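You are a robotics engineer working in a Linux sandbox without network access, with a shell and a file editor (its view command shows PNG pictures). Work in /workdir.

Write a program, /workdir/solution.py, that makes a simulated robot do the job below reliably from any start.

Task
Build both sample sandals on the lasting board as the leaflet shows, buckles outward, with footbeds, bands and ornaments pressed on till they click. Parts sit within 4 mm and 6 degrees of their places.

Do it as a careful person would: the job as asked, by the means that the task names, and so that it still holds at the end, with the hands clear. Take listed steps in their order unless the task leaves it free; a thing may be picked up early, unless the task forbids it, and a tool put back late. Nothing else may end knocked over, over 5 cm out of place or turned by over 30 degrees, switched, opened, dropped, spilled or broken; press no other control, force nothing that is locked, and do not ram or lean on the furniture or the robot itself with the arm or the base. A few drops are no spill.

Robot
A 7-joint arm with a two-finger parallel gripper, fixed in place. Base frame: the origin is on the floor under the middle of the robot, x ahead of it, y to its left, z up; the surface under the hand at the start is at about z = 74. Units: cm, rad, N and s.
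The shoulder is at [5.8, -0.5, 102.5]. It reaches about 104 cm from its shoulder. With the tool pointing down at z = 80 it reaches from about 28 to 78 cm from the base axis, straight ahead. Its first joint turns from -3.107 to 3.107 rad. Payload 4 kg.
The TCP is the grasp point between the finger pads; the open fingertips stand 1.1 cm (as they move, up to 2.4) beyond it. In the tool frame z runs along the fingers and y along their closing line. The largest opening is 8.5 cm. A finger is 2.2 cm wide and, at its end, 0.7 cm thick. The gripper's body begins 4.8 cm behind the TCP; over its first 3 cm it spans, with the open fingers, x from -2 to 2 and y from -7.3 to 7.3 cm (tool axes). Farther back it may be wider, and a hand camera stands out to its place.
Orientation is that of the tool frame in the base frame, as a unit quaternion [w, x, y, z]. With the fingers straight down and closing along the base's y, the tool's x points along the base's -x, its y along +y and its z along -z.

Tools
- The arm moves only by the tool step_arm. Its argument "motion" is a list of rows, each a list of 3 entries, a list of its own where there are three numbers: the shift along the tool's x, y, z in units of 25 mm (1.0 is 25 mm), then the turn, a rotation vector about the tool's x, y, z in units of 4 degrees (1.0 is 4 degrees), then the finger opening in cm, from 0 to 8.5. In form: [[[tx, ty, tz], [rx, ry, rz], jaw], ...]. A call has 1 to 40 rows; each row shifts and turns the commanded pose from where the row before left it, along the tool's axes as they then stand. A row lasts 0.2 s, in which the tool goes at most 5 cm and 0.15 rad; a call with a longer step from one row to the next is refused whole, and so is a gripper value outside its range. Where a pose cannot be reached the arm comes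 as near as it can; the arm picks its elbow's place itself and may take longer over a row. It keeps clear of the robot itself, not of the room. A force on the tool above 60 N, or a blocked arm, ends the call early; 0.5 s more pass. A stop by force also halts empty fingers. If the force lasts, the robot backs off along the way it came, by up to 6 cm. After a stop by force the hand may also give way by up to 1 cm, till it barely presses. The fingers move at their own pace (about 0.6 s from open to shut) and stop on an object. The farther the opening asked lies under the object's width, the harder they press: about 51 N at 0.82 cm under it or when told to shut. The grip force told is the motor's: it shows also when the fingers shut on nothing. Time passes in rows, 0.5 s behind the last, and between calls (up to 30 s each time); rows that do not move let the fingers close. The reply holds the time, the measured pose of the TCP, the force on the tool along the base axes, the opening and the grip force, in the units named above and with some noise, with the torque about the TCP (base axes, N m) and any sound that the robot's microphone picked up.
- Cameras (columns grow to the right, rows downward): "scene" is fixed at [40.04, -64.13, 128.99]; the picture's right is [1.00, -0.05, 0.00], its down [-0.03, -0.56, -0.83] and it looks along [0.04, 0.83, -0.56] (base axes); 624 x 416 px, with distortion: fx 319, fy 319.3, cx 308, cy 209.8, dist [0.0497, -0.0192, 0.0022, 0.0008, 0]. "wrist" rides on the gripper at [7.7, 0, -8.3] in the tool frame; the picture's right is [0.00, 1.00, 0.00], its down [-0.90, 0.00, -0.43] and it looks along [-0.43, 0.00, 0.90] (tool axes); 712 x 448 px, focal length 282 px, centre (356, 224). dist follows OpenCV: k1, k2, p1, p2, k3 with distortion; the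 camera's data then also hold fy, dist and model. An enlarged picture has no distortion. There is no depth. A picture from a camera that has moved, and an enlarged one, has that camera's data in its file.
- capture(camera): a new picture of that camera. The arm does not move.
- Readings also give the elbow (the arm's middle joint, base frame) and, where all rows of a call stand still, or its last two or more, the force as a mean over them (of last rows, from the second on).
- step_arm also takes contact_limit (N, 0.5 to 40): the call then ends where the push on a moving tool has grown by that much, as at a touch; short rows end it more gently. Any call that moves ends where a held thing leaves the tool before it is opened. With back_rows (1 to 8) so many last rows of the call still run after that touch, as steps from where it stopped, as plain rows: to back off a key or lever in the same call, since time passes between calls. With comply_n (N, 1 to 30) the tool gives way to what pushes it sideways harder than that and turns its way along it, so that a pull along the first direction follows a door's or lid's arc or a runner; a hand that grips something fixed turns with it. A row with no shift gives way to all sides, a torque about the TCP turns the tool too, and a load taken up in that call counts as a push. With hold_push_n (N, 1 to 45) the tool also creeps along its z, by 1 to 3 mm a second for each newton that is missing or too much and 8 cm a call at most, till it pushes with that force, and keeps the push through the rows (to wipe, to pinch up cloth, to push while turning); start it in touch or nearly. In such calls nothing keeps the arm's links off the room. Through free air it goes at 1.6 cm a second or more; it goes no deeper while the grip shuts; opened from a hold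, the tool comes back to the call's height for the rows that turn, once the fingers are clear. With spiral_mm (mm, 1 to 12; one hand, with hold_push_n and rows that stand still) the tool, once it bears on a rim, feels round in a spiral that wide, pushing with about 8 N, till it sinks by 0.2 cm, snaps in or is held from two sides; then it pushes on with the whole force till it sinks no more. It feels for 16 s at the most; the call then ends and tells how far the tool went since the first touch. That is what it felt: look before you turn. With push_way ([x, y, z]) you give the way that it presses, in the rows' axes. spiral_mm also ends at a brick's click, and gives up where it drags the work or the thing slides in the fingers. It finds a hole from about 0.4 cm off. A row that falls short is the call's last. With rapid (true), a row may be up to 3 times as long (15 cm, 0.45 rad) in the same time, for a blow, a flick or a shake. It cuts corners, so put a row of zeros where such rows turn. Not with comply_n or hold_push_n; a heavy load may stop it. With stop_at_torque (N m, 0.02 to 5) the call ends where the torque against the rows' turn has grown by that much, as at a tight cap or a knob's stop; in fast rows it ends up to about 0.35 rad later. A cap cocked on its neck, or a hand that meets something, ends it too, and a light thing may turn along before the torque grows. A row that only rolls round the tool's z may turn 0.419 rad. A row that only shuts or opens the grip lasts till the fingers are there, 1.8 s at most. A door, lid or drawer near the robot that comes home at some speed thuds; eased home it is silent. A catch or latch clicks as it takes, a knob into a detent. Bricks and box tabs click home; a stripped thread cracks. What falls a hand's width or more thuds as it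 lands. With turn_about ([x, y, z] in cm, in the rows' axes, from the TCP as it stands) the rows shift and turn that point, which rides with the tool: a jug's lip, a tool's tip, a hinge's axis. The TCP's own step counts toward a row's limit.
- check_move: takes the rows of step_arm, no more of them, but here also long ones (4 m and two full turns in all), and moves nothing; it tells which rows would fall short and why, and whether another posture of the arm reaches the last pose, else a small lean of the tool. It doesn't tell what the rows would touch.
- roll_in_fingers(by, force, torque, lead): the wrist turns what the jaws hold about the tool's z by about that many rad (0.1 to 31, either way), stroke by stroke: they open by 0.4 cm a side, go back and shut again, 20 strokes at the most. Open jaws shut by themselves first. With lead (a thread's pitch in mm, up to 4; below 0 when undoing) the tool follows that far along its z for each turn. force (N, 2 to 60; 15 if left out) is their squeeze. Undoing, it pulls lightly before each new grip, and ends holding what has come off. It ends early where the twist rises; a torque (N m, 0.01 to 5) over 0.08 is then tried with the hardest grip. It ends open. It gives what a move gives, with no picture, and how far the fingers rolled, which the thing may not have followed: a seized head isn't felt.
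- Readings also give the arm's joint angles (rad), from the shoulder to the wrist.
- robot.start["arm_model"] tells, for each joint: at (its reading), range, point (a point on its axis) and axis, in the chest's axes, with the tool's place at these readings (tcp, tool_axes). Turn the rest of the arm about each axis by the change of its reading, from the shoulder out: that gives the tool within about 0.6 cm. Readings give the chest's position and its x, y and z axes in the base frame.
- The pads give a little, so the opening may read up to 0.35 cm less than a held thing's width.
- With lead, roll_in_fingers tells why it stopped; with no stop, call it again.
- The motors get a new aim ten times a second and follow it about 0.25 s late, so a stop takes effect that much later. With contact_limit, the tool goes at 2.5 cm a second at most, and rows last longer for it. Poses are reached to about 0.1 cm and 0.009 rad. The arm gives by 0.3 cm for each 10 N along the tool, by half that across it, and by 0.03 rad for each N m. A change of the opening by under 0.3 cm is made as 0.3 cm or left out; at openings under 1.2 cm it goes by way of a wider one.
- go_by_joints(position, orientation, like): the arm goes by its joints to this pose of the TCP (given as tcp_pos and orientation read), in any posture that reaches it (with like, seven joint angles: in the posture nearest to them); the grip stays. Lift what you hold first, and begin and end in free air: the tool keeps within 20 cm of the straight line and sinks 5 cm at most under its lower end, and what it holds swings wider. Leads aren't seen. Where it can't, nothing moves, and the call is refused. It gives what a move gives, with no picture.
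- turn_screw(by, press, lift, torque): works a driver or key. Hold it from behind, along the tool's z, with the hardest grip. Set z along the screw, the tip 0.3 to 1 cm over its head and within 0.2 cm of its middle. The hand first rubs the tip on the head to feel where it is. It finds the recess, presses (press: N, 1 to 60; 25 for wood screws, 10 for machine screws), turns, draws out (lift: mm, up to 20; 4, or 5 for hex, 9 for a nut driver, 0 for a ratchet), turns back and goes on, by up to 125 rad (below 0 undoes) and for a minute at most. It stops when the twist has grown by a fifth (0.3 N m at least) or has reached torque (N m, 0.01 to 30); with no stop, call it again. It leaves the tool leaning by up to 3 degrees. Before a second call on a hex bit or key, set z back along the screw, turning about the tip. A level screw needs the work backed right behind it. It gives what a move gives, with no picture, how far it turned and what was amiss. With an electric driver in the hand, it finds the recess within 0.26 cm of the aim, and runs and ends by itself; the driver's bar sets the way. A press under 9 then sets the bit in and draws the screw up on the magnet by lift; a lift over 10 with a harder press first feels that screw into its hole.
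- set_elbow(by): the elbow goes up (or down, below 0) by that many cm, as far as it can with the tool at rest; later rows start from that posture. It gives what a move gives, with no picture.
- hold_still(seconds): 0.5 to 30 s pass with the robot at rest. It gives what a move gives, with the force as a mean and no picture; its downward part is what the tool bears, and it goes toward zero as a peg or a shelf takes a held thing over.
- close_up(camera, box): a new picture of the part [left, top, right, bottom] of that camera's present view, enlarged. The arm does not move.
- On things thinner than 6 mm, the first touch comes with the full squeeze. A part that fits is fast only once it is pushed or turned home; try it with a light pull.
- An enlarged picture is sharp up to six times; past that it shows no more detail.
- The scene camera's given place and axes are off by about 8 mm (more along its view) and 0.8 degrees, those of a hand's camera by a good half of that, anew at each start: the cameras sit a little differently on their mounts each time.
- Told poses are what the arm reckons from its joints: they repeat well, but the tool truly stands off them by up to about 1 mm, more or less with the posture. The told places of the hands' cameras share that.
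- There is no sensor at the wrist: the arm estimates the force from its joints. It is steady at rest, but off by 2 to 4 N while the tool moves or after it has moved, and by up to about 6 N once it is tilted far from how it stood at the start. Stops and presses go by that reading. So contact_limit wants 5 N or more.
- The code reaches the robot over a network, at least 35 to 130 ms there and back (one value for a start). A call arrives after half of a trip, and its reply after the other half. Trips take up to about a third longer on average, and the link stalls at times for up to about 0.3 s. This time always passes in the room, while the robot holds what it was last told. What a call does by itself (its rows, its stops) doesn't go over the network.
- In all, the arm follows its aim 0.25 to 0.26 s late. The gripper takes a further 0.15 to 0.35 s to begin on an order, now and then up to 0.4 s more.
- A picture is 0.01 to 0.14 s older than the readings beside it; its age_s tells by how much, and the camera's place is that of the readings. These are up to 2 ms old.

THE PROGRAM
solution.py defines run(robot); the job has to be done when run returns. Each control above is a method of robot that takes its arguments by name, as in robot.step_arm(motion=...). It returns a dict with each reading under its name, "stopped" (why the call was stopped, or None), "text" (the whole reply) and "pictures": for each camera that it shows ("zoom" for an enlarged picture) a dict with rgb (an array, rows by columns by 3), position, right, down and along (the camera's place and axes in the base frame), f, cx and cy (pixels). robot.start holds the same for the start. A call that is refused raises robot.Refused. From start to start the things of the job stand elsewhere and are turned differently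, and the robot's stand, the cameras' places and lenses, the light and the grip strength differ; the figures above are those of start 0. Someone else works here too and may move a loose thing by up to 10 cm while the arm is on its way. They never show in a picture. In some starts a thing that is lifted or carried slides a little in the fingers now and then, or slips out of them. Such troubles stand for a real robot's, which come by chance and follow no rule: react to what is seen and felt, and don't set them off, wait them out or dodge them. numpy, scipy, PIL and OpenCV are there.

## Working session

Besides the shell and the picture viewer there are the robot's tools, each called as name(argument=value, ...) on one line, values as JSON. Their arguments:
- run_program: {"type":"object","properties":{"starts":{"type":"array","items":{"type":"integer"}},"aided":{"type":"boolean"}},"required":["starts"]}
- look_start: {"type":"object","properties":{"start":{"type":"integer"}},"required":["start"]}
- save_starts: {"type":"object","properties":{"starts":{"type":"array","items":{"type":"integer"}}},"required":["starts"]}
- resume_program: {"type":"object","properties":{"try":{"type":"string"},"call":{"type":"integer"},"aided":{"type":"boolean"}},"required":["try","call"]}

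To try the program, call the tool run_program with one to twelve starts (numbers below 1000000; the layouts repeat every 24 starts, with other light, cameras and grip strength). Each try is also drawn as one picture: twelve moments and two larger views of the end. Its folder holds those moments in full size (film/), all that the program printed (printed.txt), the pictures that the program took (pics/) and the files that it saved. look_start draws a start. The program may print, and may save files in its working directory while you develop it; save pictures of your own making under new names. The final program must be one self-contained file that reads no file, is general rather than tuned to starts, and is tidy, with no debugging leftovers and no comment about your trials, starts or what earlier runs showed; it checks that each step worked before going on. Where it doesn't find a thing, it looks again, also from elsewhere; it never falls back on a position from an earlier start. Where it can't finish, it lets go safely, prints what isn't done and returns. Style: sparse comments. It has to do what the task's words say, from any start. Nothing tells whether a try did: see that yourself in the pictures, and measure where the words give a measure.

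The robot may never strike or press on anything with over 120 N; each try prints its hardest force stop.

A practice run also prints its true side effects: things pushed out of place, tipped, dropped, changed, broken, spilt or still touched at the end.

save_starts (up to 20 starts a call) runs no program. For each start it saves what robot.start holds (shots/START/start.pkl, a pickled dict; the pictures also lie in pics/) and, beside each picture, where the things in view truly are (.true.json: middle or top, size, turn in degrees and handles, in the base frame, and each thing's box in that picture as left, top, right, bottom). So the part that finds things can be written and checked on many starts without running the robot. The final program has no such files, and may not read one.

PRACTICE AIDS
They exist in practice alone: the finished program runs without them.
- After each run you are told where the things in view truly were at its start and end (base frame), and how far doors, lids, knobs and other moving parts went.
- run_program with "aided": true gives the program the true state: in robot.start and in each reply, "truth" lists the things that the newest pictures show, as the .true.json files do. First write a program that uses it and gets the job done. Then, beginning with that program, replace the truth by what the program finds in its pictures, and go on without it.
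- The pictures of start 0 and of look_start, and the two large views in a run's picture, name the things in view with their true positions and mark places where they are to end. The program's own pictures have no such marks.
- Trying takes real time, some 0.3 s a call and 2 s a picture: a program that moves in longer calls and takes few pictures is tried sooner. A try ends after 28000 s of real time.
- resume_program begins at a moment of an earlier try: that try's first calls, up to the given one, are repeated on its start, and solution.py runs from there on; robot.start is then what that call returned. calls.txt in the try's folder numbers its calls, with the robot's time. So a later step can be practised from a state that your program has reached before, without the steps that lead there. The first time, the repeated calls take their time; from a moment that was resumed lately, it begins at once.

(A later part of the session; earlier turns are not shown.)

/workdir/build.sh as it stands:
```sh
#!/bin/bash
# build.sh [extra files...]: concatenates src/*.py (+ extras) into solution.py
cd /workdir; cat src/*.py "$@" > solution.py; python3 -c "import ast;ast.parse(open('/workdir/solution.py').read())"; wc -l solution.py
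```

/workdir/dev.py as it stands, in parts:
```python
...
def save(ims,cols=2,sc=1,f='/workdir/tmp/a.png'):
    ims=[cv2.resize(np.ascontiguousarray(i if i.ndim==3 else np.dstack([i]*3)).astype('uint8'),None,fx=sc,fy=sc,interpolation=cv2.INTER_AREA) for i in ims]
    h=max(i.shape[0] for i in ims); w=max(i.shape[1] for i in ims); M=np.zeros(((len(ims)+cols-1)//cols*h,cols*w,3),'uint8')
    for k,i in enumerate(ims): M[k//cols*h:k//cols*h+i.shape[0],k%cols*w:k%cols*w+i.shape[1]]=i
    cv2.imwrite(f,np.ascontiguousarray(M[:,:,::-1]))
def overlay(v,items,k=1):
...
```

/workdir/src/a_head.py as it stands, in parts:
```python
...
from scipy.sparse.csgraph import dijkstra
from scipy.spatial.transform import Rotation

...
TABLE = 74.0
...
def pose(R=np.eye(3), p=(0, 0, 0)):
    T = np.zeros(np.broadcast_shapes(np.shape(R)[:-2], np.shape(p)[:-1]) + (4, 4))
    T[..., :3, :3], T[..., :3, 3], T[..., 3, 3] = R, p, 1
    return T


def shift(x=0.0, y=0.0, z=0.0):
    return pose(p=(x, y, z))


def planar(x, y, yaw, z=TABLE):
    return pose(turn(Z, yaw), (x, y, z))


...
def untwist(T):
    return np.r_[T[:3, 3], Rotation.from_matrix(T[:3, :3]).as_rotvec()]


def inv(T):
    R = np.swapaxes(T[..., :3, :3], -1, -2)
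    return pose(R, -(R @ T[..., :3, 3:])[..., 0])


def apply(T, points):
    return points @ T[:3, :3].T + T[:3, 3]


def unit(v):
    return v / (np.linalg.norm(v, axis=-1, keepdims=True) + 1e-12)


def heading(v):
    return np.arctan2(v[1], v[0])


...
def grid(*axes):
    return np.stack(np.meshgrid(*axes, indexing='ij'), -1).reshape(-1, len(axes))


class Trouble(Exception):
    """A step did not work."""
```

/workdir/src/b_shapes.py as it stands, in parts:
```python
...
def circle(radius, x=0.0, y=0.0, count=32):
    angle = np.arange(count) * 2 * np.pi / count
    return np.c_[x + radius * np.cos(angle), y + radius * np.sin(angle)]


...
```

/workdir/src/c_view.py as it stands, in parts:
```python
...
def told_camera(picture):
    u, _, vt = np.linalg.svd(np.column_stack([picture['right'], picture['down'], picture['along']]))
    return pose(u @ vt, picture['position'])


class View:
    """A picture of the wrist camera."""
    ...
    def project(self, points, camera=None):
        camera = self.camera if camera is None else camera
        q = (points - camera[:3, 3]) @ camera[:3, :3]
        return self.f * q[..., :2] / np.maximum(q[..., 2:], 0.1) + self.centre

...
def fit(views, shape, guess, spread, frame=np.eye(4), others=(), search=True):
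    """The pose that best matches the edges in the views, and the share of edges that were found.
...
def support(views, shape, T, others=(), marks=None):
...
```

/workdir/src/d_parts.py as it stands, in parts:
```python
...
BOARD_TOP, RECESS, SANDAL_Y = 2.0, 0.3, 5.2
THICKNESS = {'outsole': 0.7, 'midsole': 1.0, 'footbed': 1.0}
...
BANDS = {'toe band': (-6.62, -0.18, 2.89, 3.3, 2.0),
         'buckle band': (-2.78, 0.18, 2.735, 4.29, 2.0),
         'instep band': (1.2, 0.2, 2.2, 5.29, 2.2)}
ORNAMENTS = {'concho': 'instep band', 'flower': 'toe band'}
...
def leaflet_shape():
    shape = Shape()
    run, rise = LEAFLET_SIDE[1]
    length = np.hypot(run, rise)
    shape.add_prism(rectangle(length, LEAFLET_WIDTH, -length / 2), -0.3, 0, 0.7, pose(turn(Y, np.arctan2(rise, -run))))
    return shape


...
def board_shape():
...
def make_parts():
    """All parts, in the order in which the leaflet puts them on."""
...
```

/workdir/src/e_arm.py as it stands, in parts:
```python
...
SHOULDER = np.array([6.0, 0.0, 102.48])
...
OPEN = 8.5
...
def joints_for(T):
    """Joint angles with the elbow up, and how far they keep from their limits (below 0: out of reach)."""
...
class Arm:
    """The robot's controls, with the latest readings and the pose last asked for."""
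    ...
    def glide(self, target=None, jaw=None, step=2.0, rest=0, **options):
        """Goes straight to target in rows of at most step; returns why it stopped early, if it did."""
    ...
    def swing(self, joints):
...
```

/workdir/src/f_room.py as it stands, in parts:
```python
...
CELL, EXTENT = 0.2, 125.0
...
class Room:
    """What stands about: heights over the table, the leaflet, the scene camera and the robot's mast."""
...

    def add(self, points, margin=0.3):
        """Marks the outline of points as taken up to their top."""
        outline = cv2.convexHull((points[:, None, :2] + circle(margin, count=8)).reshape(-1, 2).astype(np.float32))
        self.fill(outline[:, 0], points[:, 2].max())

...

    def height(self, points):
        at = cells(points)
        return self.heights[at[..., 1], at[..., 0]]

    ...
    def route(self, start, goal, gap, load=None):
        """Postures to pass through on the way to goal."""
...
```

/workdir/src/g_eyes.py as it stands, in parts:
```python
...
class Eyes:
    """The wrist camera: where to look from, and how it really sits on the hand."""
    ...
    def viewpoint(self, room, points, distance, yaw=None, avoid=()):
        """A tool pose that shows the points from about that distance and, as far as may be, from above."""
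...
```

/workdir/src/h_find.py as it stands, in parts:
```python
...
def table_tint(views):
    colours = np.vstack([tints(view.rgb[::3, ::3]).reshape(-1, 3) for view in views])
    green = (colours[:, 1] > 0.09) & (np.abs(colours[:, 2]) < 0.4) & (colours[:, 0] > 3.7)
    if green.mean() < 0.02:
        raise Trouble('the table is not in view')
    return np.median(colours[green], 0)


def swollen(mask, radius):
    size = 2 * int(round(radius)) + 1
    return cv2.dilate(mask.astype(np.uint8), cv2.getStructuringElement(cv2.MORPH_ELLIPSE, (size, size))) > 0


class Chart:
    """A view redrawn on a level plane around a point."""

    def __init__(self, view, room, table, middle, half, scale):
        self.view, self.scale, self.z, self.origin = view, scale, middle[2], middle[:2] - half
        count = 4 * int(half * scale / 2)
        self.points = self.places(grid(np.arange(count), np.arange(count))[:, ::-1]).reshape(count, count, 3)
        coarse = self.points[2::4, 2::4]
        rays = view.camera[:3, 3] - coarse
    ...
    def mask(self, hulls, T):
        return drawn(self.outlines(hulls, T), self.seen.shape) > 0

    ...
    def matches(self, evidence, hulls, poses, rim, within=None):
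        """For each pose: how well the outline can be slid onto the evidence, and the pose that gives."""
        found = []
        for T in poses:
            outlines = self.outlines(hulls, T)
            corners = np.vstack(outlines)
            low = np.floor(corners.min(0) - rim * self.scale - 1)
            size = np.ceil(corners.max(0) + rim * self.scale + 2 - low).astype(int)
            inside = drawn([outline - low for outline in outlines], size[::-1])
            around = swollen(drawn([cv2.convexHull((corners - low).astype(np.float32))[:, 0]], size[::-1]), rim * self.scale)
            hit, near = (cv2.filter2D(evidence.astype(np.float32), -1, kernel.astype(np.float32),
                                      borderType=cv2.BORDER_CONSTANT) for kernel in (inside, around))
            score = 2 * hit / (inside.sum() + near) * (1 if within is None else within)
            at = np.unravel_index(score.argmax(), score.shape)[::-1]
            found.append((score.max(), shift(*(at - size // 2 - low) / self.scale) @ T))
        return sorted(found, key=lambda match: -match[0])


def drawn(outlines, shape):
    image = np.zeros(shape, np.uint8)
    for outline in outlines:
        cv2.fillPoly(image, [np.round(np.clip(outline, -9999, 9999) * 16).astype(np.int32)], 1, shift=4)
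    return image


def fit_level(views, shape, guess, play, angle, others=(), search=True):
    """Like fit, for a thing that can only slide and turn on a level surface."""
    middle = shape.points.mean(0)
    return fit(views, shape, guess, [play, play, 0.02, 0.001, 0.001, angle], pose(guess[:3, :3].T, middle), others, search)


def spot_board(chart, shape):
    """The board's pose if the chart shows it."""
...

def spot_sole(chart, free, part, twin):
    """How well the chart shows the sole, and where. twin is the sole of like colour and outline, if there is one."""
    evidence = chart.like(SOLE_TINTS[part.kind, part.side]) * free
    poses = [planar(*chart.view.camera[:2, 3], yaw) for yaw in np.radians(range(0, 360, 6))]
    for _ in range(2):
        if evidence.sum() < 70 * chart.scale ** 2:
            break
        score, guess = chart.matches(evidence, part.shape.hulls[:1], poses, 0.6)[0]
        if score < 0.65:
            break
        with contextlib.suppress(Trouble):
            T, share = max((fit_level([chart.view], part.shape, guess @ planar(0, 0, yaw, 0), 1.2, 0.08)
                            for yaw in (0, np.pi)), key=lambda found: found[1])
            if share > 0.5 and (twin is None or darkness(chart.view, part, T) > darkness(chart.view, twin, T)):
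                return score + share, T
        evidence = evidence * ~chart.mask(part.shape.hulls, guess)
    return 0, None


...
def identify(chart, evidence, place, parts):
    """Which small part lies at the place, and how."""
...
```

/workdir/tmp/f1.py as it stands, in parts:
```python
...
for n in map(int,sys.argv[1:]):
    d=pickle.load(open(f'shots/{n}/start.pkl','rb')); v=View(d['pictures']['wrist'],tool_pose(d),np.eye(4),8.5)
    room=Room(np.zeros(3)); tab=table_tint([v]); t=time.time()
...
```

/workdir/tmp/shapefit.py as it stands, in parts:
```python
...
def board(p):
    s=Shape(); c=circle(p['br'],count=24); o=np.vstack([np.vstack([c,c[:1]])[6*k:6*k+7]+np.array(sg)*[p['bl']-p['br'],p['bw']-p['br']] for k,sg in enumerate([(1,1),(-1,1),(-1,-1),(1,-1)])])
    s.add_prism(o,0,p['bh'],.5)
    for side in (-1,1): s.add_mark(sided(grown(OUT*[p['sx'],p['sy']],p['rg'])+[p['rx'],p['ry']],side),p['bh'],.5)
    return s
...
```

View /workdir/tmp/a.png

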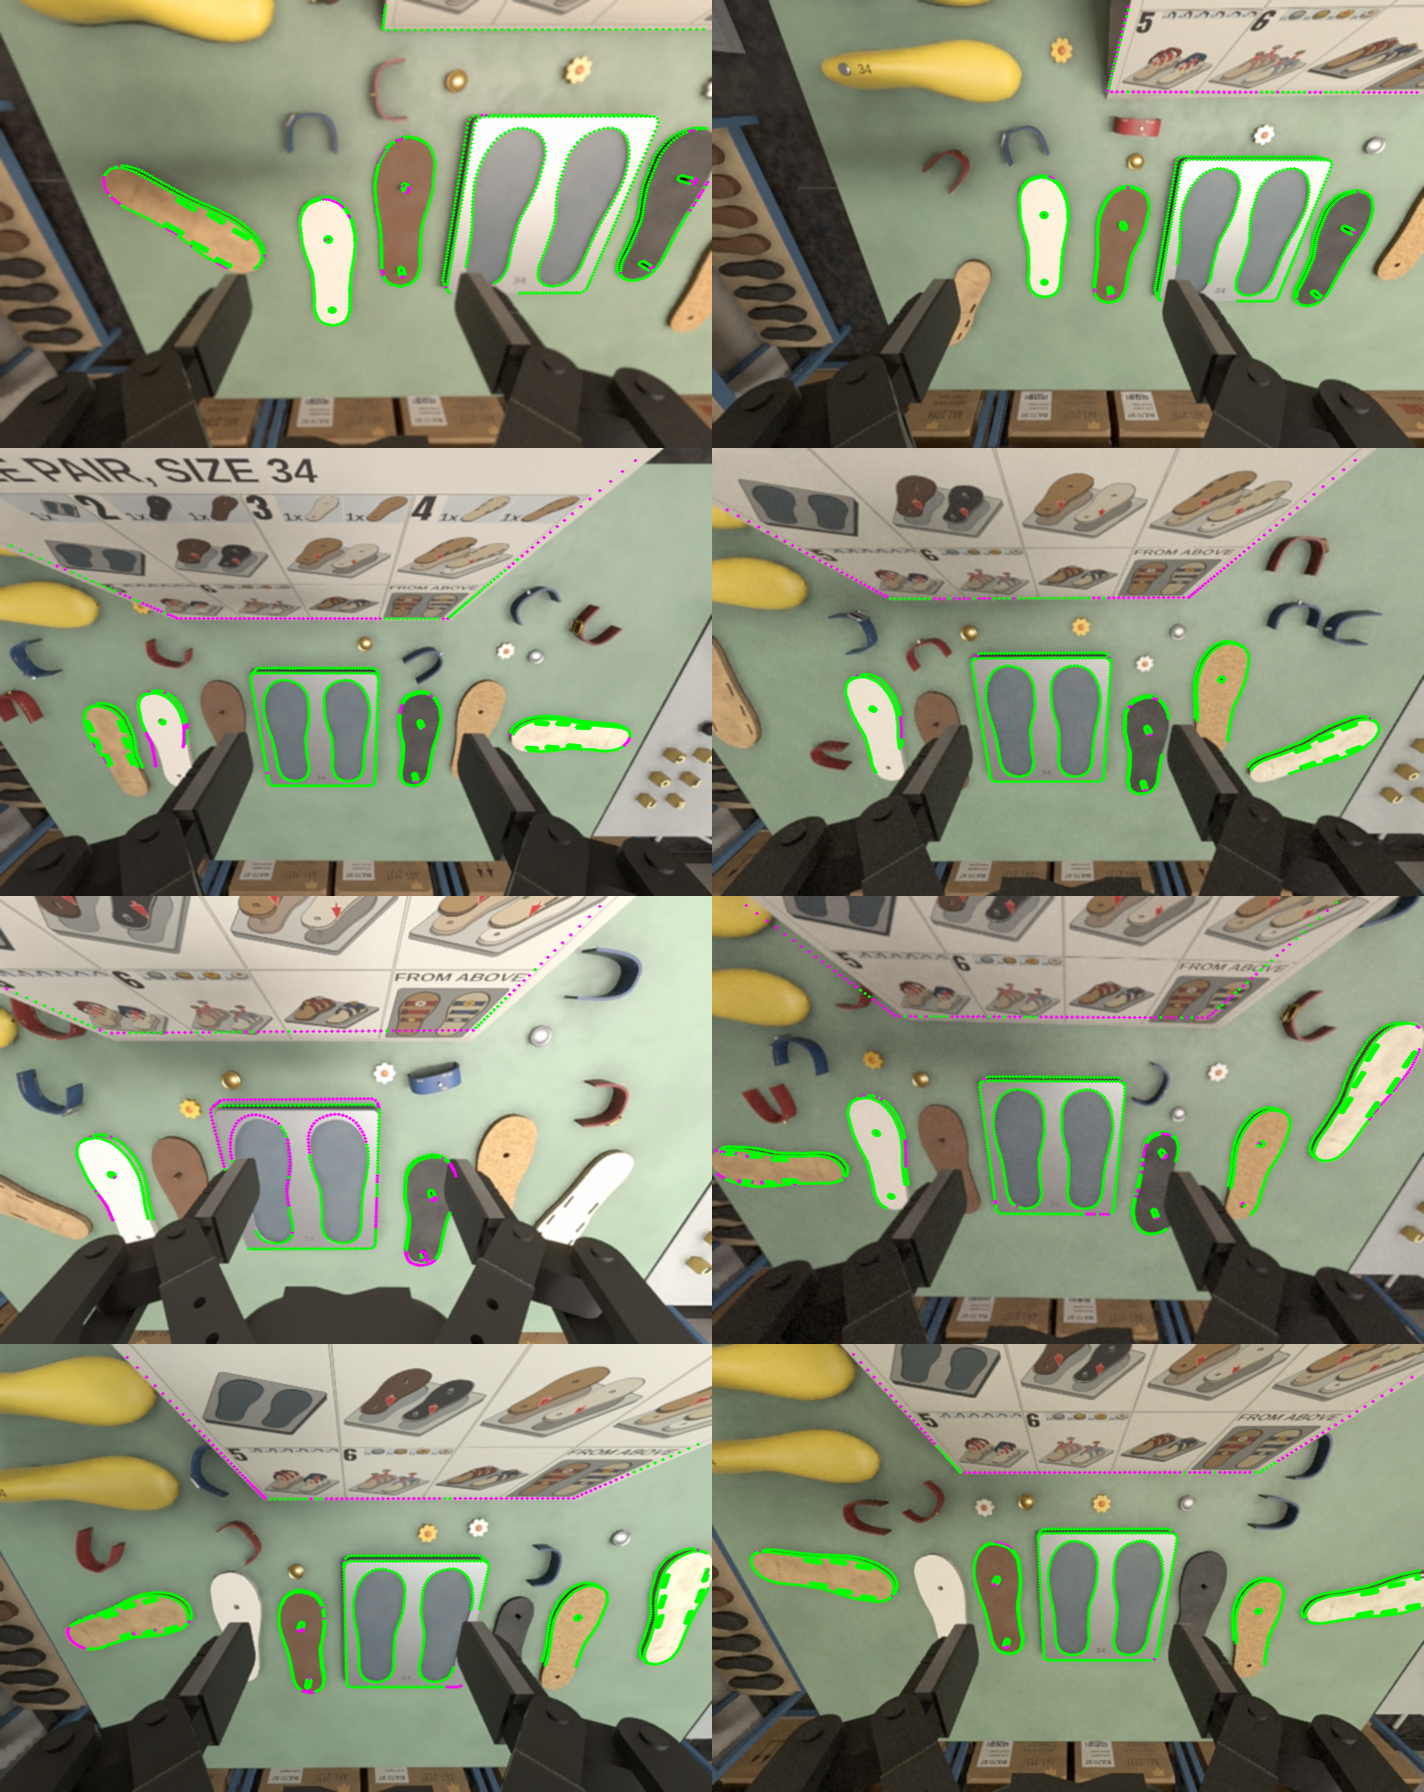

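```bash
cd /workdir && python3 - <<'E'
s=open('src/f_room.py').read()
old=s[s.index("    def add(self, points"):s.index("    def height(self")]
new='''    def add(self, shape, T, margin=0.25):
        for low, high in shape.hulls:
            low, high = apply(T, low), apply(T, high)
            upright = abs(unit(high[0] - low[0])[2]) > 0.99
            self.fill(low[:, :2] if upright else hull_of(np.vstack([low, high])), max(*low[:, 2], *high[:, 2]), margin)

    def fill(self, outline, top, margin):
        corners = (outline + EXTENT) / CELL - 0.5
        low = np.maximum(corners.min(0) - margin / CELL - 1, 0).astype(int)
        high = (corners.max(0) + margin / CELL + 3).astype(int)
        patch = self.heights[low[1]:high[1], low[0]:high[0]]
        patch[swollen(drawn([corners - low], patch.shape), margin / CELL) & (patch < top)] = top

'''
s=s.replace(old,new)
open('src/f_room.py','w').write(s)
s=open('src/h_find.py').read()
sw=s[s.index("def swollen"):s.index("class Chart")]; s=s.replace(sw,'')
dr=s[s.index("def drawn"):s.index("def fit_level")]; s=s.replace(dr,'')
s=s.replace("drawn([cv2.convexHull((corners - low).astype(np.float32))[:, 0]], size[::-1])","drawn([hull_of(corners - low)], size[::-1])")
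open('src/h_find.py','w').write(s)
s=open('src/b_shapes.py').read()
s+='\n\ndef hull_of(points):\n    return cv2.convexHull(points[:, :2].astype(np.float32))[:, 0].astype(float)\n\n\n'+dr+sw.rstrip()+'\n'
open('src/b_shapes.py','w').write(s)
E
cat > src/i_bench.py <<'E'


# ---------------------------------------------------------------- the bench

LEAFLET_BEFORE_BOARD = 20.8
LAST_HEIGHT, TALLEST = 8.0, 27.0


def patch(T, xs, ys):
    """Points over a rectangle of the plane of T."""
    return apply(T, grid(np.linspace(*xs, 5), np.linspace(*ys, 5), (0,)))


class Bench:
    """Keeps track of what lies where, and moves the arm between it."""

    def __init__(self, robot):
        self.arm = Arm(robot)
        self.eyes = Eyes(self.arm)
        self.camera = np.array(robot.start['pictures']['scene']['position'])
        self.parts, self.board_shape = make_parts(), board_shape()
        self.board = self.leaflet = self.table = self.edge = None
        self.lasts, self.unknown = [], []

    def room(self, without=None):
        if self.edge is None:
            return Room(self.camera, self.leaflet, TABLE + (TALLEST if self.leaflet is None else LAST_HEIGHT))
        room = Room(self.camera, self.leaflet)
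        room.heights[drawn([(hull_of((self.edge[:, None] + circle(12)).reshape(-1, 2)) + EXTENT) / CELL],
                           room.heights.shape) == 0] = TABLE + TALLEST
        room.add(self.board_shape, self.board)
        for outline in self.lasts:
            room.fill(outline, TABLE + LAST_HEIGHT, 0.6)
        for part in self.parts:
            if part is not without and part.pose is not None:
                room.add(part.shape, part.pose)
        return room

    def go(self, target, part=None, held=None):
        load = None if part is None else apply(held, part.points)
        for joints in self.room(part).route(self.arm.joints, joints_for(target)[0], self.arm.gap, load):
            if self.arm.swing(joints):
                raise Trouble(f'the arm stopped on its way: {self.arm.stopped}')

    def look_at(self, points, distance, **wishes):
        self.go(self.eyes.viewpoint(self.room(), points, distance, **wishes))
        return self.eyes.look(points)

    def chart(self, view, middle, half, scale):
        return Chart(view, Room(self.camera, self.leaflet), self.table, np.r_[middle[:2], TABLE + 1], half, scale)

    def find_board(self):
        self.arm.glide(shift(z=max(2, TABLE + TALLEST + 9 - self.arm.tool[2, 3])) @ self.arm.tool, OPEN)
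        start = heading(self.arm.tool[:3, 3] - SHOULDER)
        ways = np.r_[np.clip(start, -2.4, 0.6), np.arange(1.2, -2.8, -0.5)]
        for way in [ways[0], *sorted(ways[1:], key=lambda other: abs(other - start))]:
            with contextlib.suppress(Trouble):
                view = self.look_at(patch(planar(*SHOULDER[:2], way), (45, 80), (-40, 40)), 48, yaw=way)
                self.table = table_tint([view])
                self.board = spot_board(self.chart(view, view.camera[:3, 3], 60, 2), self.board_shape)
                if self.board is not None:
                    self.board = planar(*self.board[:2, 3], heading(self.board[:, 0]))
                    return
        raise Trouble('the lasting board was not found')

    def find_leaflet(self, views):
        """The leaflet stands before the board; its edges tell exactly where."""
        shape, usual = leaflet_shape(), self.board @ shift(-LEAFLET_BEFORE_BOARD)
        best = usual, 0.5
        for play, angle in ((1.5, 0.03), (5, 0.12), (11, 0.25)):
            with contextlib.suppress(Trouble):
                found = fit_level(views, shape, usual, play, angle)
                best = max(best, found, key=lambda other: other[1])
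            if best[1] > 0.7:
                break
        self.leaflet = best[0]

    def calibrate(self, views):
        for yaw, distance in ((0, 24), (1.6, 27), (-1.6, 27), (2.5, 30)):
            views.append(self.look_at(patch(self.board @ shift(z=BOARD_TOP), (-13, 13), (-11, 11)), distance,
                                      yaw=heading(self.board[:, 0]) + yaw))
        for play in (1.2, 0.25):
            good = []
            for view in views:
                with contextlib.suppress(Trouble):
                    place, share = fit([view], self.board_shape, self.board, np.array([1, 1, 0.5, 0.01, 0.01, 0.03]) * play)
                    good += [(view, place)] * int(share > 0.6)
            if len(good) < 3:
                raise Trouble('the lasting board was not seen well enough')
            self.board = self.eyes.calibrate([view for view, _ in good], self.board_shape, [place for _, place in good])
            for view in views:
                view.camera = view.told @ self.eyes.correction

    def overview(self, across):
        return self.look_at(patch(self.board, (-40, 26), (across - 21, across + 21)), 48)

    def get_bearings(self):
        self.find_board()
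        middle = self.look_at(patch(self.board, (-26, 14), (-24, 24)), 48)
        self.find_leaflet([middle])
        sides = [self.overview(across) for across in (-38, 38)]
        self.calibrate([middle])
        views = [middle, *sides]
        for view in views:
            view.camera = view.told @ self.eyes.correction
        self.find_leaflet(views)
        self.map_table(views)
        self.search(views)

    def map_table(self, views):
        """Finds the table's outline and the lasts on it."""
        charts = [self.chart(view, self.board[:3, 3], 80, 3) for view in views]
        bare = cv2.erode(np.any([chart.bare & (np.abs(chart.colours[..., 0]) < 0.6) for chart in charts], 0).astype(np.uint8),
                         np.ones((3, 3)))
        self.edge = hull_of(charts[0].points[max(charts[0].blobs(bare, 100), key=np.sum)])
        for chart in charts:
            yellow = chart.seen & (chart.colours[..., 2] < -0.75) & (chart.colours[..., 1] > 0) & self.on_table(chart)
            for blob in chart.blobs(yellow, 30):
                points = chart.points[blob]
                if unit(chart.view.camera[:3, 3] - points.mean(0))[2] > 0.8:
                    self.lasts.append(hull_of(points))

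    def on_table(self, chart):
        return drawn([(self.edge - chart.origin) * chart.scale - 0.5], chart.seen.shape) > 0

    def unexplained(self, chart, margin):
        """Where the chart shows the table, or something on it that is not yet known."""
        known = chart.mask(self.board_shape.hulls, self.board)
        known |= drawn([(outline - chart.origin) * chart.scale - 0.5 for outline in self.lasts], known.shape) > 0
        for part in self.parts:
            if part.pose is not None:
                known |= chart.mask(part.shape.hulls, part.pose)
        return chart.seen & self.on_table(chart) & ~swollen(known, margin * chart.scale)

    def lost(self, kinds):
        return [part for part in self.parts if part.pose is None and part.kind in kinds]

    def search(self, views):
        """Finds the lost parts that the views show, going closer for the small ones."""
        charts = [self.chart(view, view.camera[:3, 3], 1.2 * (view.camera[2, 3] - TABLE), 2.5) for view in views]
        for part in self.lost(THICKNESS):
            twins = [other for other in self.parts if part.base and other.base and other.kind in THICKNESS
                     and other.side == part.side and other is not part]
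            part.pose = max((spot_sole(chart, self.unexplained(chart, 0), part, *twins) for chart in charts),
                            key=lambda found: found[0])[1]
        places = []
        for view in views:
            chart = self.chart(view, view.camera[:3, 3], 1.1 * (view.camera[2, 3] - TABLE), 5)
            odd = self.unexplained(chart, 0.7) & ~chart.bare & (cv2.erode(self.on_table(chart).astype(np.uint8), np.ones((9, 9))) > 0)
            for blob in chart.blobs(swollen(odd, 1), 2.5, 70):
                points = chart.points[blob & odd]
                place = (points.min(0) + points.max(0)) / 2
                places.append((unit(view.camera[:3, 3] - place)[2], place, points))
        left = []
        for _, place, points in sorted(places, key=lambda found: -found[0]):
            if all(np.linalg.norm(place - other) > 2.5 for other, _ in left):
                left.append((place, points))
        while left and self.lost([*BANDS, *ORNAMENTS]):
            place, points = left.pop(np.argmin([np.linalg.norm(other - self.arm.tool[:3, 3]) for other, _ in left]))
            if not self.accounted_for(points):
                with contextlib.suppress(Trouble):
                    self.examine(place, np.linalg.norm(points - place, axis=1).max() + 2.5)

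    def accounted_for(self, points):
        known = [apply(part.pose, part.points) for part in self.parts if part.pose is not None and part.kind not in THICKNESS]
        return bool(known) and (KDTree(np.vstack(known)[:, :2]).query(points[:, :2])[0] < 1.5).mean() > 0.8

    def examine(self, place, radius):
        """Looks closely at a place and notes the small parts there."""
        self.go(self.eyes.viewpoint(self.hands_high(), patch(shift(*place), *[(-radius, radius)] * 2), 27))
        chart = self.chart(self.eyes.look(patch(shift(*place), *[(-radius, radius)] * 2)), place, radius + 1, 10)
        for _ in range(3):
            evidence = self.unexplained(chart, 0.1) & ~chart.bare
            blobs = chart.blobs(swollen(self.unexplained(chart, 0.5) & evidence, 2), 3.5)
            middles = [(chart.points[blob].min(0) + chart.points[blob].max(0)) / 2 for blob in blobs]
            for middle in sorted(middles, key=lambda other: np.linalg.norm(other - place)):
                if np.linalg.norm(middle - place) < radius - 1.5:
                    part, T = identify(chart, evidence, middle, self.lost([*BANDS, *ORNAMENTS]))
                    if part is not None:
                        part.pose = T
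                        break
            else:
                return

    def hands_high(self):
        """The room as it is while some parts may stand anywhere."""
        room = self.room()
        np.maximum(room.heights, TABLE + 6, out=room.heights)
        return room
E
sed -i 's/^from scipy.spatial.transform import Rotation/from scipy.spatial import KDTree\nfrom scipy.spatial.transform import Rotation/' src/a_head.py
sed -i 's/def spot_sole(chart, free, part, twin):/def spot_sole(chart, free, part, twin=None):/' src/h_find.py
cat > tmp/dbg.py <<'E'


import pickle, time as _time
VIEWS = []
_look = Eyes.look
def look(self, points=None):
    v = _look(self, points); VIEWS.append(v); return v
Eyes.look = look
def dump(b, name='state.pkl'):
    vs = [dict(v.__dict__, rgb=v.rgb.round().astype(np.uint8)) for v in VIEWS]
    pickle.dump(dict(views=vs, board=b.board, leaflet=b.leaflet, table=b.table, edge=b.edge, lasts=b.lasts, camera=b.camera,
                     correction=b.eyes.correction, mounts=b.eyes.mounts, poses=[p.pose for p in b.parts], done=[p.done for p in b.parts], joints=b.arm.joints), open(name, 'wb'))
def show(T):
    return 'None' if T is None else f'({T[0,3]:.2f},{T[1,3]:.2f},{T[2,3]:.2f} y{np.degrees(heading(T[:,1])):.1f} t{np.degrees(np.arccos(min(1,T[2,2]))):.1f})'
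E
cat > tmp/x2.py <<'E'
def run(robot):
    t = _time.time(); b = Bench(robot)
    try: b.get_bearings()
    finally: dump(b)
    print('board', show(b.board), 'leaflet', show(inv(b.board) @ b.leaflet), untwist(b.eyes.correction).round(3), len(b.lasts), 'lost', [p.name for p in b.parts if p.pose is None], len(VIEWS), round(_time.time() - t), round(_time.process_time()))
E
./build.sh tmp/dbg.py tmp/x2.py
```

```text
1219 solution.py
```

run_program(starts=[0,19])

```text
start 0: the program ran to its end; ended at 127 s after 36 calls; force stops 0; side effects: none; picture: runs/012_start0/film.png
truly, at the start (base frame, cm): left outsole middle [63.0, 10.5, 75.1], turned 92.0 degrees; left midsole middle [72.7, 58.9, 74.5], turned 88.0 degrees; right outsole middle [62.1, 45.8, 75.1], turned 93.0 degrees; right midsole middle [70.6, 0.4, 74.5], turned 90.0 degrees; left footbed middle [62.9, -18.4, 74.5], turned -37.0 degrees; toe band middle [47.1, 7.7, 75.0], turned 7.0 degrees; flower ornament middle [46.6, 44.9, 74.5], turned -92.0 degrees; buckle band middle [41.3, 54.1, 75.0], turned -56.0 degrees; instep band middle [36.6, 1.7, 75.1], turned 54.0 degrees; concho ornament middle [46.0, 15.3, 74.5], turned 112.0 degrees; right footbed middle [61.8, 74.9, 74.5], turned 46.0 degrees; toe band middle [43.9, 73.1, 75.0], turned 171.0 degrees; flower ornament middle [45.0, 28.5, 74.5], turned 168.0 degrees; buckle band middle [51.4, -0.9, 75.0], turned -91.0 degrees; instep band middle [46.4, 66.1, 75.1], turned 105.0 degrees; concho ornament middle [50.8, 53.7, 74.5], turned -17.0 degrees
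truly, at the end (base frame, cm): left outsole middle [63.0, 10.5, 75.1], turned 92.0 degrees; left midsole middle [72.7, 58.9, 74.5], turned 88.0 degrees; right outsole middle [62.1, 45.8, 75.1], turned 93.0 degrees; right midsole middle [70.6, 0.4, 74.5], turned 90.0 degrees; left footbed middle [62.9, -18.4, 74.5], turned -37.0 degrees; toe band middle [47.1, 7.7, 75.0], turned 7.0 degrees; flower ornament middle [46.6, 44.9, 74.5], turned -92.0 degrees; buckle band middle [41.3, 54.1, 75.0], turned -56.0 degrees; instep band middle [36.6, 1.7, 75.1], turned 54.0 degrees; concho ornament middle [46.0, 15.3, 74.5], turned 112.0 degrees; right footbed middle [61.8, 74.9, 74.5], turned 46.0 degrees; flower ornament middle [45.0, 28.5, 74.5], turned 168.0 degrees; buckle band middle [51.4, -0.9, 75.0], turned -91.0 degrees; shoe last middle [39.0, -15.0, 77.8], turned 90.0 degrees; shoe last middle [29.0, -15.0, 77.8], turned 90.0 degrees; leaflet middle [31.6, 28.0, 87.3], turned 90.0 degrees
board (61.85,27.97,74.00 y89.9 t0.2) leaflet (-20.91,0.09,-0.00 y90.1 t0.0) [0.228 0.18  0.059 0.001 0.    0.007] 2 lost [] 17 132 53

start 19: the program ran to its end; ended at 102 s after 37 calls; force stops 0; side effects: none; picture: runs/012_start19/film.png
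truly, at the start (base frame, cm): left outsole middle [64.9, 5.7, 75.1], turned 97.0 degrees; left midsole middle [63.9, 51.6, 74.5], turned 90.0 degrees; right outsole middle [65.3, 40.4, 75.1], turned 83.0 degrees; right midsole middle [62.5, -5.5, 74.5], turned 89.0 degrees; left footbed middle [64.0, -15.0, 74.5], turned 89.0 degrees; toe band middle [47.8, 3.5, 76.0], turned 102.0 degrees; flower ornament middle [45.6, 30.5, 74.5], turned -170.0 degrees; buckle band middle [43.8, 54.4, 75.0], turned 103.0 degrees; instep band middle [50.1, -24.9, 75.1], turned 144.0 degrees; concho ornament middle [45.2, 13.6, 74.5], turned 31.0 degrees; right footbed middle [60.1, 68.2, 74.5], turned 35.0 degrees; toe band middle [47.2, 39.6, 75.0], turned -109.0 degrees; buckle band middle [48.8, -6.0, 75.0], turned 93.0 degrees; instep band middle [35.4, 65.4, 75.1], turned -132.0 degrees; concho ornament middle [31.4, 51.6, 74.5], turned 60.0 degrees; leaflet middle [31.6, 23.0, 87.3], turned 90.0 degrees
truly, at the end (base frame, cm): left midsole middle [63.9, 51.6, 74.5], turned 90.0 degrees; right outsole middle [65.3, 40.4, 75.1], turned 83.0 degrees; flower ornament middle [45.6, 30.5, 74.5], turned -170.0 degrees; buckle band middle [43.8, 54.4, 75.0], turned 103.0 degrees; right footbed middle [60.1, 68.2, 74.5], turned 35.0 degrees; toe band middle [47.2, 39.6, 75.0], turned -109.0 degrees; instep band middle [35.4, 65.4, 75.1], turned -132.0 degrees; concho ornament middle [31.4, 51.6, 74.5], turned 60.0 degrees; leaflet middle [31.6, 23.0, 87.3], turned 90.0 degrees
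board (62.05,22.91,74.00 y89.8 t0.1) leaflet (-20.92,0.13,-0.00 y90.1 t0.0) [-0.188  0.23  -0.524 -0.001  0.     0.002] 2 lost [] 18 88 22
```

```bash
cd /workdir && cat >> dev.py <<'E'
def state(run):
    d=pickle.load(open(glob.glob(f'/workdir/runs/{run}*/state.pkl')[0],'rb')); V=[]
    for x in d['views']:
        v=View.__new__(View); v.__dict__.update(x); v.rgb=v.rgb.astype('float32'); V.append(v)
    d['views']=V; return d
class Fake:
    class Refused(Exception): pass
    def __init__(s,n): s.start=pickle.load(open(f'/workdir/shots/{n%24}/start.pkl','rb'))
def bench_of(run,cls=None):
    d=state(run); n=int(glob.glob(f'/workdir/runs/{run}*')[0].split('start')[1]); b=(cls or Bench)(Fake(n))
    for k in 'board leaflet table edge lasts camera'.split(): setattr(b,k,d[k])
    b.eyes.correction=d['correction']; b.eyes.mounts=d['mounts']; b.arm.joints=d['joints']
    for p,T,dn in zip(b.parts,d['poses'],d['done']): p.pose=T; p.done=dn
    b.views=d['views']; b.n=n; return b
def truth(n):
    T={}
    for c in ['scene','wrist']:
        for t in json.load(open(f'/workdir/shots/{n%24}/pics/000_{c}.true.json'))['things']: T[(t['name'],tuple(t['centre']))]=t
    return list(T.values())
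def check(b):
    out=[]
    for p in b.parts:
        if p.pose is None: out.append(p.name+' LOST'); continue
        c=apply(p.pose,(p.points.min(0)+p.points.max(0))/2)
        ts=[t for t in truth(b.n) if (p.name==t['name'] if p.kind in THICKNESS else p.kind in t['name'])]
        if not ts: out.append(p.name+' ?'); continue
        t=min(ts,key=lambda t:np.linalg.norm(c-t['centre'])); per=360 if p.kind in THICKNESS else 180 if p.kind in BANDS else 45 if p.kind=='flower' else 1e-3
        dy=(np.degrees(heading(p.pose[:,1]))-t['yaw']+per/2)%per-per/2; e=c-t['centre']
        out.append(f"{p.side:+d}{p.kind[:3]}({e[0]:.1f},{e[1]:.1f},{dy:.0f})")
    return ' '.join(out)
E
python3 - <<'E'
exec(open('/workdir/dev.py').read())
for r in ('012_start0','012_start19'):
    b=bench_of(r); print(check(b))
room=b.room(); H=np.clip((room.heights-74)*25,0,255)[400:1100,650:1150]
ims=[overlay(v,[(p.shape,p.pose) for p in b.parts]+[(b.board_shape,b.board),(leaflet_shape(),b.leaflet)]) for v in b.views[1:]]
save(ims+[H[::2,::2]],4,.55)
E
```

```text
-1out(-0.1,-0.1,-0) +1out(-0.1,0.0,-0) -1mid(-0.4,-0.1,0) +1mid(-0.0,-0.1,0) -1foo(-0.1,-0.1,0) +1foo(-0.4,-0.1,-0) -1ins(-0.2,-0.0,-0) +1ins(-0.2,-0.1,-0) -1buc(-0.2,0.0,-0) +1buc(-0.2,-0.1,-0) -1toe(-0.1,0.8,11) +1toe(-0.1,-0.1,0) -1con(-0.0,-0.2,0) +1con(-0.1,0.0,-0) -1flo(-0.1,-0.1,-1) +1flo(-0.1,-0.0,-0)
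-1out(0.0,-0.1,-0) +1out(0.1,-0.1,-0) -1mid(-0.0,-0.1,-0) +1mid(0.1,-0.0,-1) -1foo(0.0,-0.1,0) +1foo(0.0,-0.0,0) -1ins(0.0,-0.1,0) +1ins(0.1,-0.1,-0) -1buc(-0.9,9.4,9) +1buc(0.1,0.0,-0) -1toe(-2.8,14.7,34) +1toe(0.1,-0.2,-0) -1con(0.1,-0.1,-0) +1con(0.1,-0.2,-0) -1flo(0.1,-0.2,-0) +1flo(-9.9,-34.2,22)
```

View /workdir/tmp/a.png

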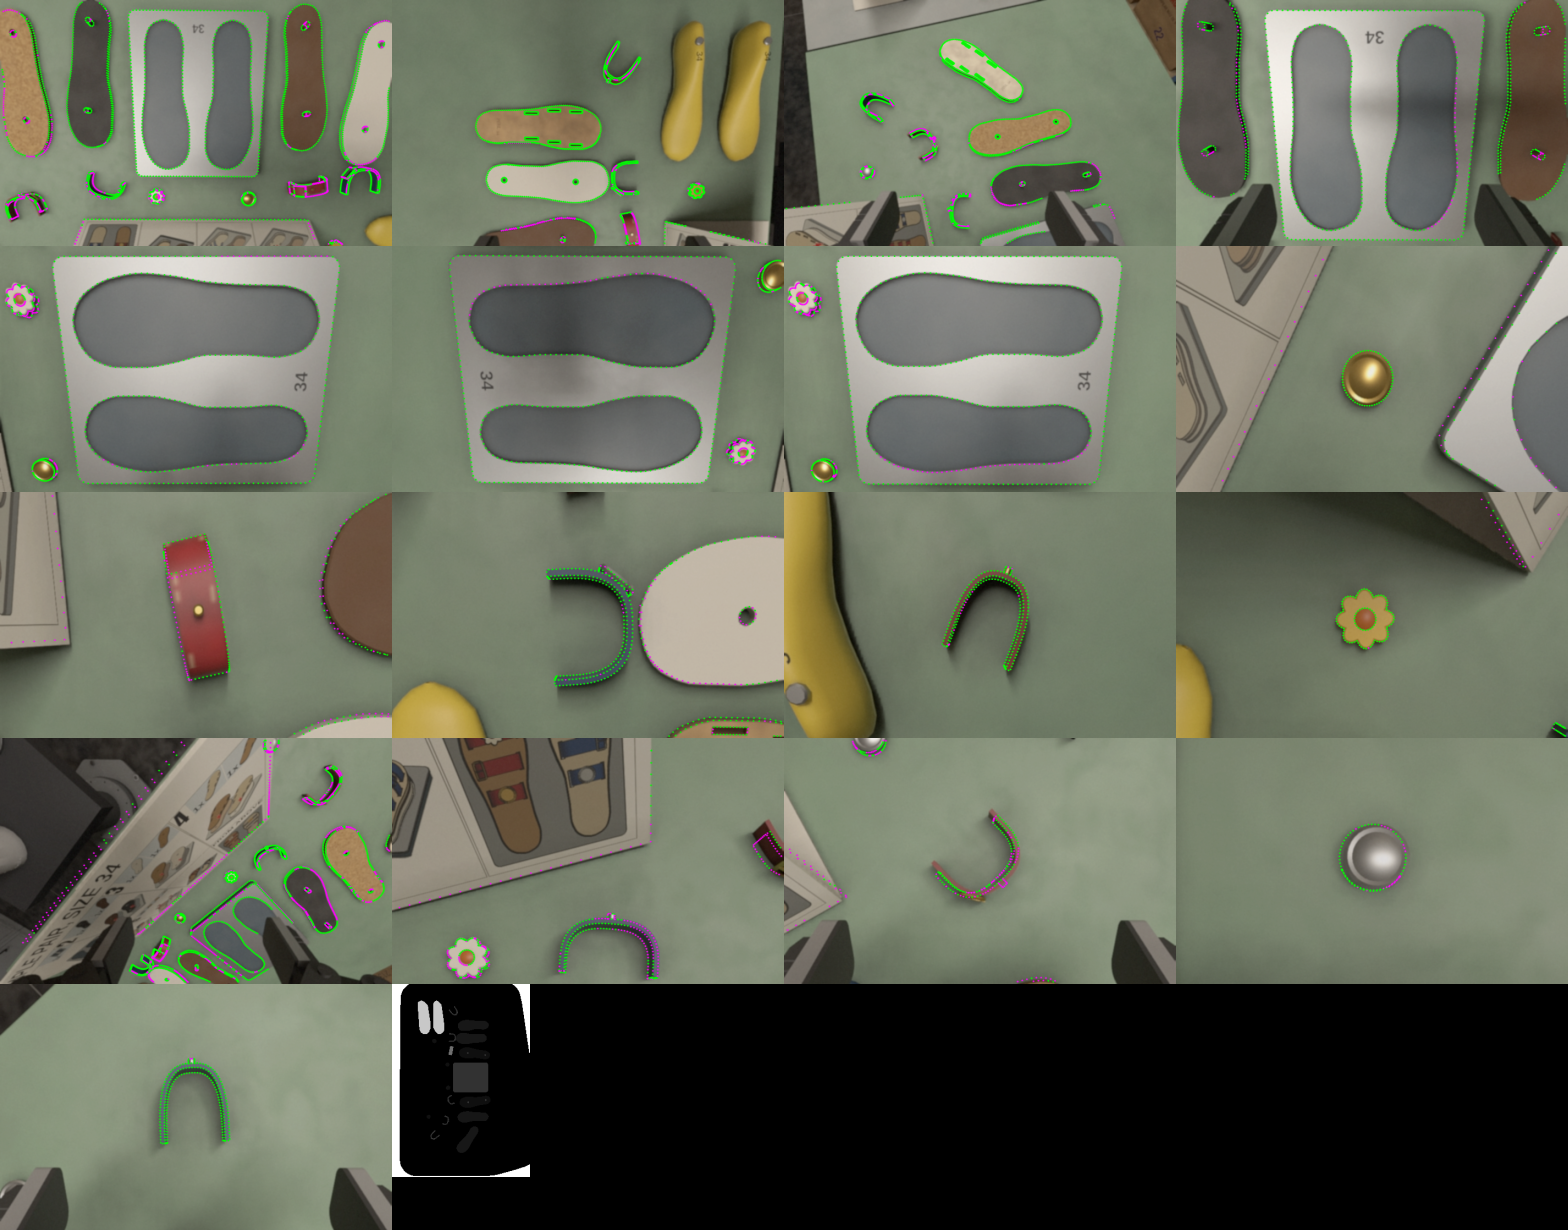

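```bash
cd /workdir && cat > tmp/i1.py <<'E'
exec(open('/workdir/dev.py').read())
ims=[]
for run,k,place in [('012_start19',9,(47.8,3.5)),('012_start19',15,(43.8,54.4)),('012_start0',None,(47.1,7.7))]:
    b=bench_of(run); place=np.r_[place,75]
    if k is None: k=min(range(8,len(b.views)),key=lambda i:np.linalg.norm(b.views[i].project(place)-[356,224]))
    v=b.views[k]
    for p in b.parts[6:]: p.pose=None
    chart=b.chart(v,place,7,10); ev=b.unexplained(chart,.1)&~chart.bare
    within = np.linalg.norm(chart.points - place, axis=-1) < 3.5
    ims.append(np.kron(ev*255,np.ones((3,3))))
    for part in b.parts[6:12:2]:
        for rest in part.rests:
            poses = [planar(*place[:2], yaw) @ rest for yaw in np.radians(range(0, 360, 10))]
            score, guess = chart.matches(ev, part.shape.hulls, poses, 0.7, within)[0]
            T, share = fit_level([v], part.shape, guess, 0.4, 0.15)
            m=chart.mask(part.shape.hulls,T); d=2*(m&ev).sum()/(m.sum()+(ev&swollen(m,10)).sum())
            print(run,k,part.kind,rest[2,:3].round(),f'{score:.2f} {d:.2f} share {share:.2f} marks {support([v],part.shape,T,marks=True):.2f}',np.degrees(heading(guess[:,1])).round(),np.degrees(heading(T[:,1])).round())
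            if score>.6: ims.append(overlay(v,[(part.shape,T)])[24:424,156:556])
save(ims,5,.7)
E
python3 tmp/i1.py
```

```text
012_start19 9 instep band [0. 0. 1.] 0.54 0.50 share 0.41 marks 0.24 100.0 102.0
012_start19 9 instep band [1. 0. 0.] 0.43 0.38 share 0.12 marks 0.10 -20.0 -20.0
012_start19 9 instep band [-1.  0.  0.] 0.43 0.39 share 0.17 marks 0.18 160.0 158.0
012_start19 9 buckle band [0. 0. 1.] 0.70 0.72 share 0.52 marks 0.30 100.0 102.0
012_start19 9 buckle band [1. 0. 0.] 0.45 0.37 share 0.14 marks 0.19 -80.0 -74.0
012_start19 9 buckle band [-1.  0.  0.] 0.45 0.40 share 0.11 marks 0.12 100.0 108.0
012_start19 9 toe band [0. 0. 1.] 0.61 0.64 share 0.94 marks 0.59 100.0 102.0
012_start19 9 toe band [1. 0. 0.] 0.43 0.37 share 0.16 marks 0.00 -70.0 -63.0
012_start19 9 toe band [-1.  0.  0.] 0.43 0.35 share 0.16 marks 0.00 110.0 116.0
012_start19 15 instep band [0. 0. 1.] 0.45 0.46 share 0.20 marks 0.00 180.0 -177.0
012_start19 15 instep band [1. 0. 0.] 0.57 0.51 share 0.37 marks 0.00 -80.0 -76.0
012_start19 15 instep band [-1.  0.  0.] 0.57 0.50 share 0.35 marks 0.00 100.0 104.0
012_start19 15 buckle band [0. 0. 1.] 0.49 0.37 share 0.15 marks 0.11 -0.0 5.0
012_start19 15 buckle band [1. 0. 0.] 0.84 0.86 share 0.89 marks 0.53 -80.0 -78.0
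012_start19 15 buckle band [-1.  0.  0.] 0.80 0.80 share 0.82 marks 0.20 100.0 102.0
012_start19 15 toe band [0. 0. 1.] 0.42 0.35 share 0.18 marks 0.00 110.0 106.0
012_start19 15 toe band [1. 0. 0.] 0.67 0.60 share 0.61 marks 0.00 -70.0 -76.0
012_start19 15 toe band [-1.  0.  0.] 0.67 0.60 share 0.60 marks 0.00 110.0 104.0
012_start0 9 instep band [0. 0. 1.] 0.74 0.70 share 0.32 marks 0.38 -150.0 -151.0
012_start0 9 instep band [1. 0. 0.] 0.76 0.75 share 0.38 marks 0.00 -110.0 -108.0
012_start0 9 instep band [-1.  0.  0.] 0.76 0.75 share 0.35 marks 0.00 70.0 73.0
012_start0 9 buckle band [0. 0. 1.] 0.87 0.84 share 0.53 marks 0.59 20.0 21.0
012_start0 9 buckle band [1. 0. 0.] 0.85 0.84 share 0.52 marks 0.37 -140.0 -143.0
012_start0 9 buckle band [-1.  0.  0.] 0.85 0.84 share 0.63 marks 0.29 30.0 27.0
012_start0 9 toe band [0. 0. 1.] 0.90 0.87 share 0.56 marks 0.29 -160.0 -162.0
012_start0 9 toe band [1. 0. 0.] 0.90 0.90 share 0.71 marks 0.00 -170.0 -170.0
012_start0 9 toe band [-1.  0.  0.] 0.90 0.90 share 0.73 marks 0.00 10.0 10.0
```

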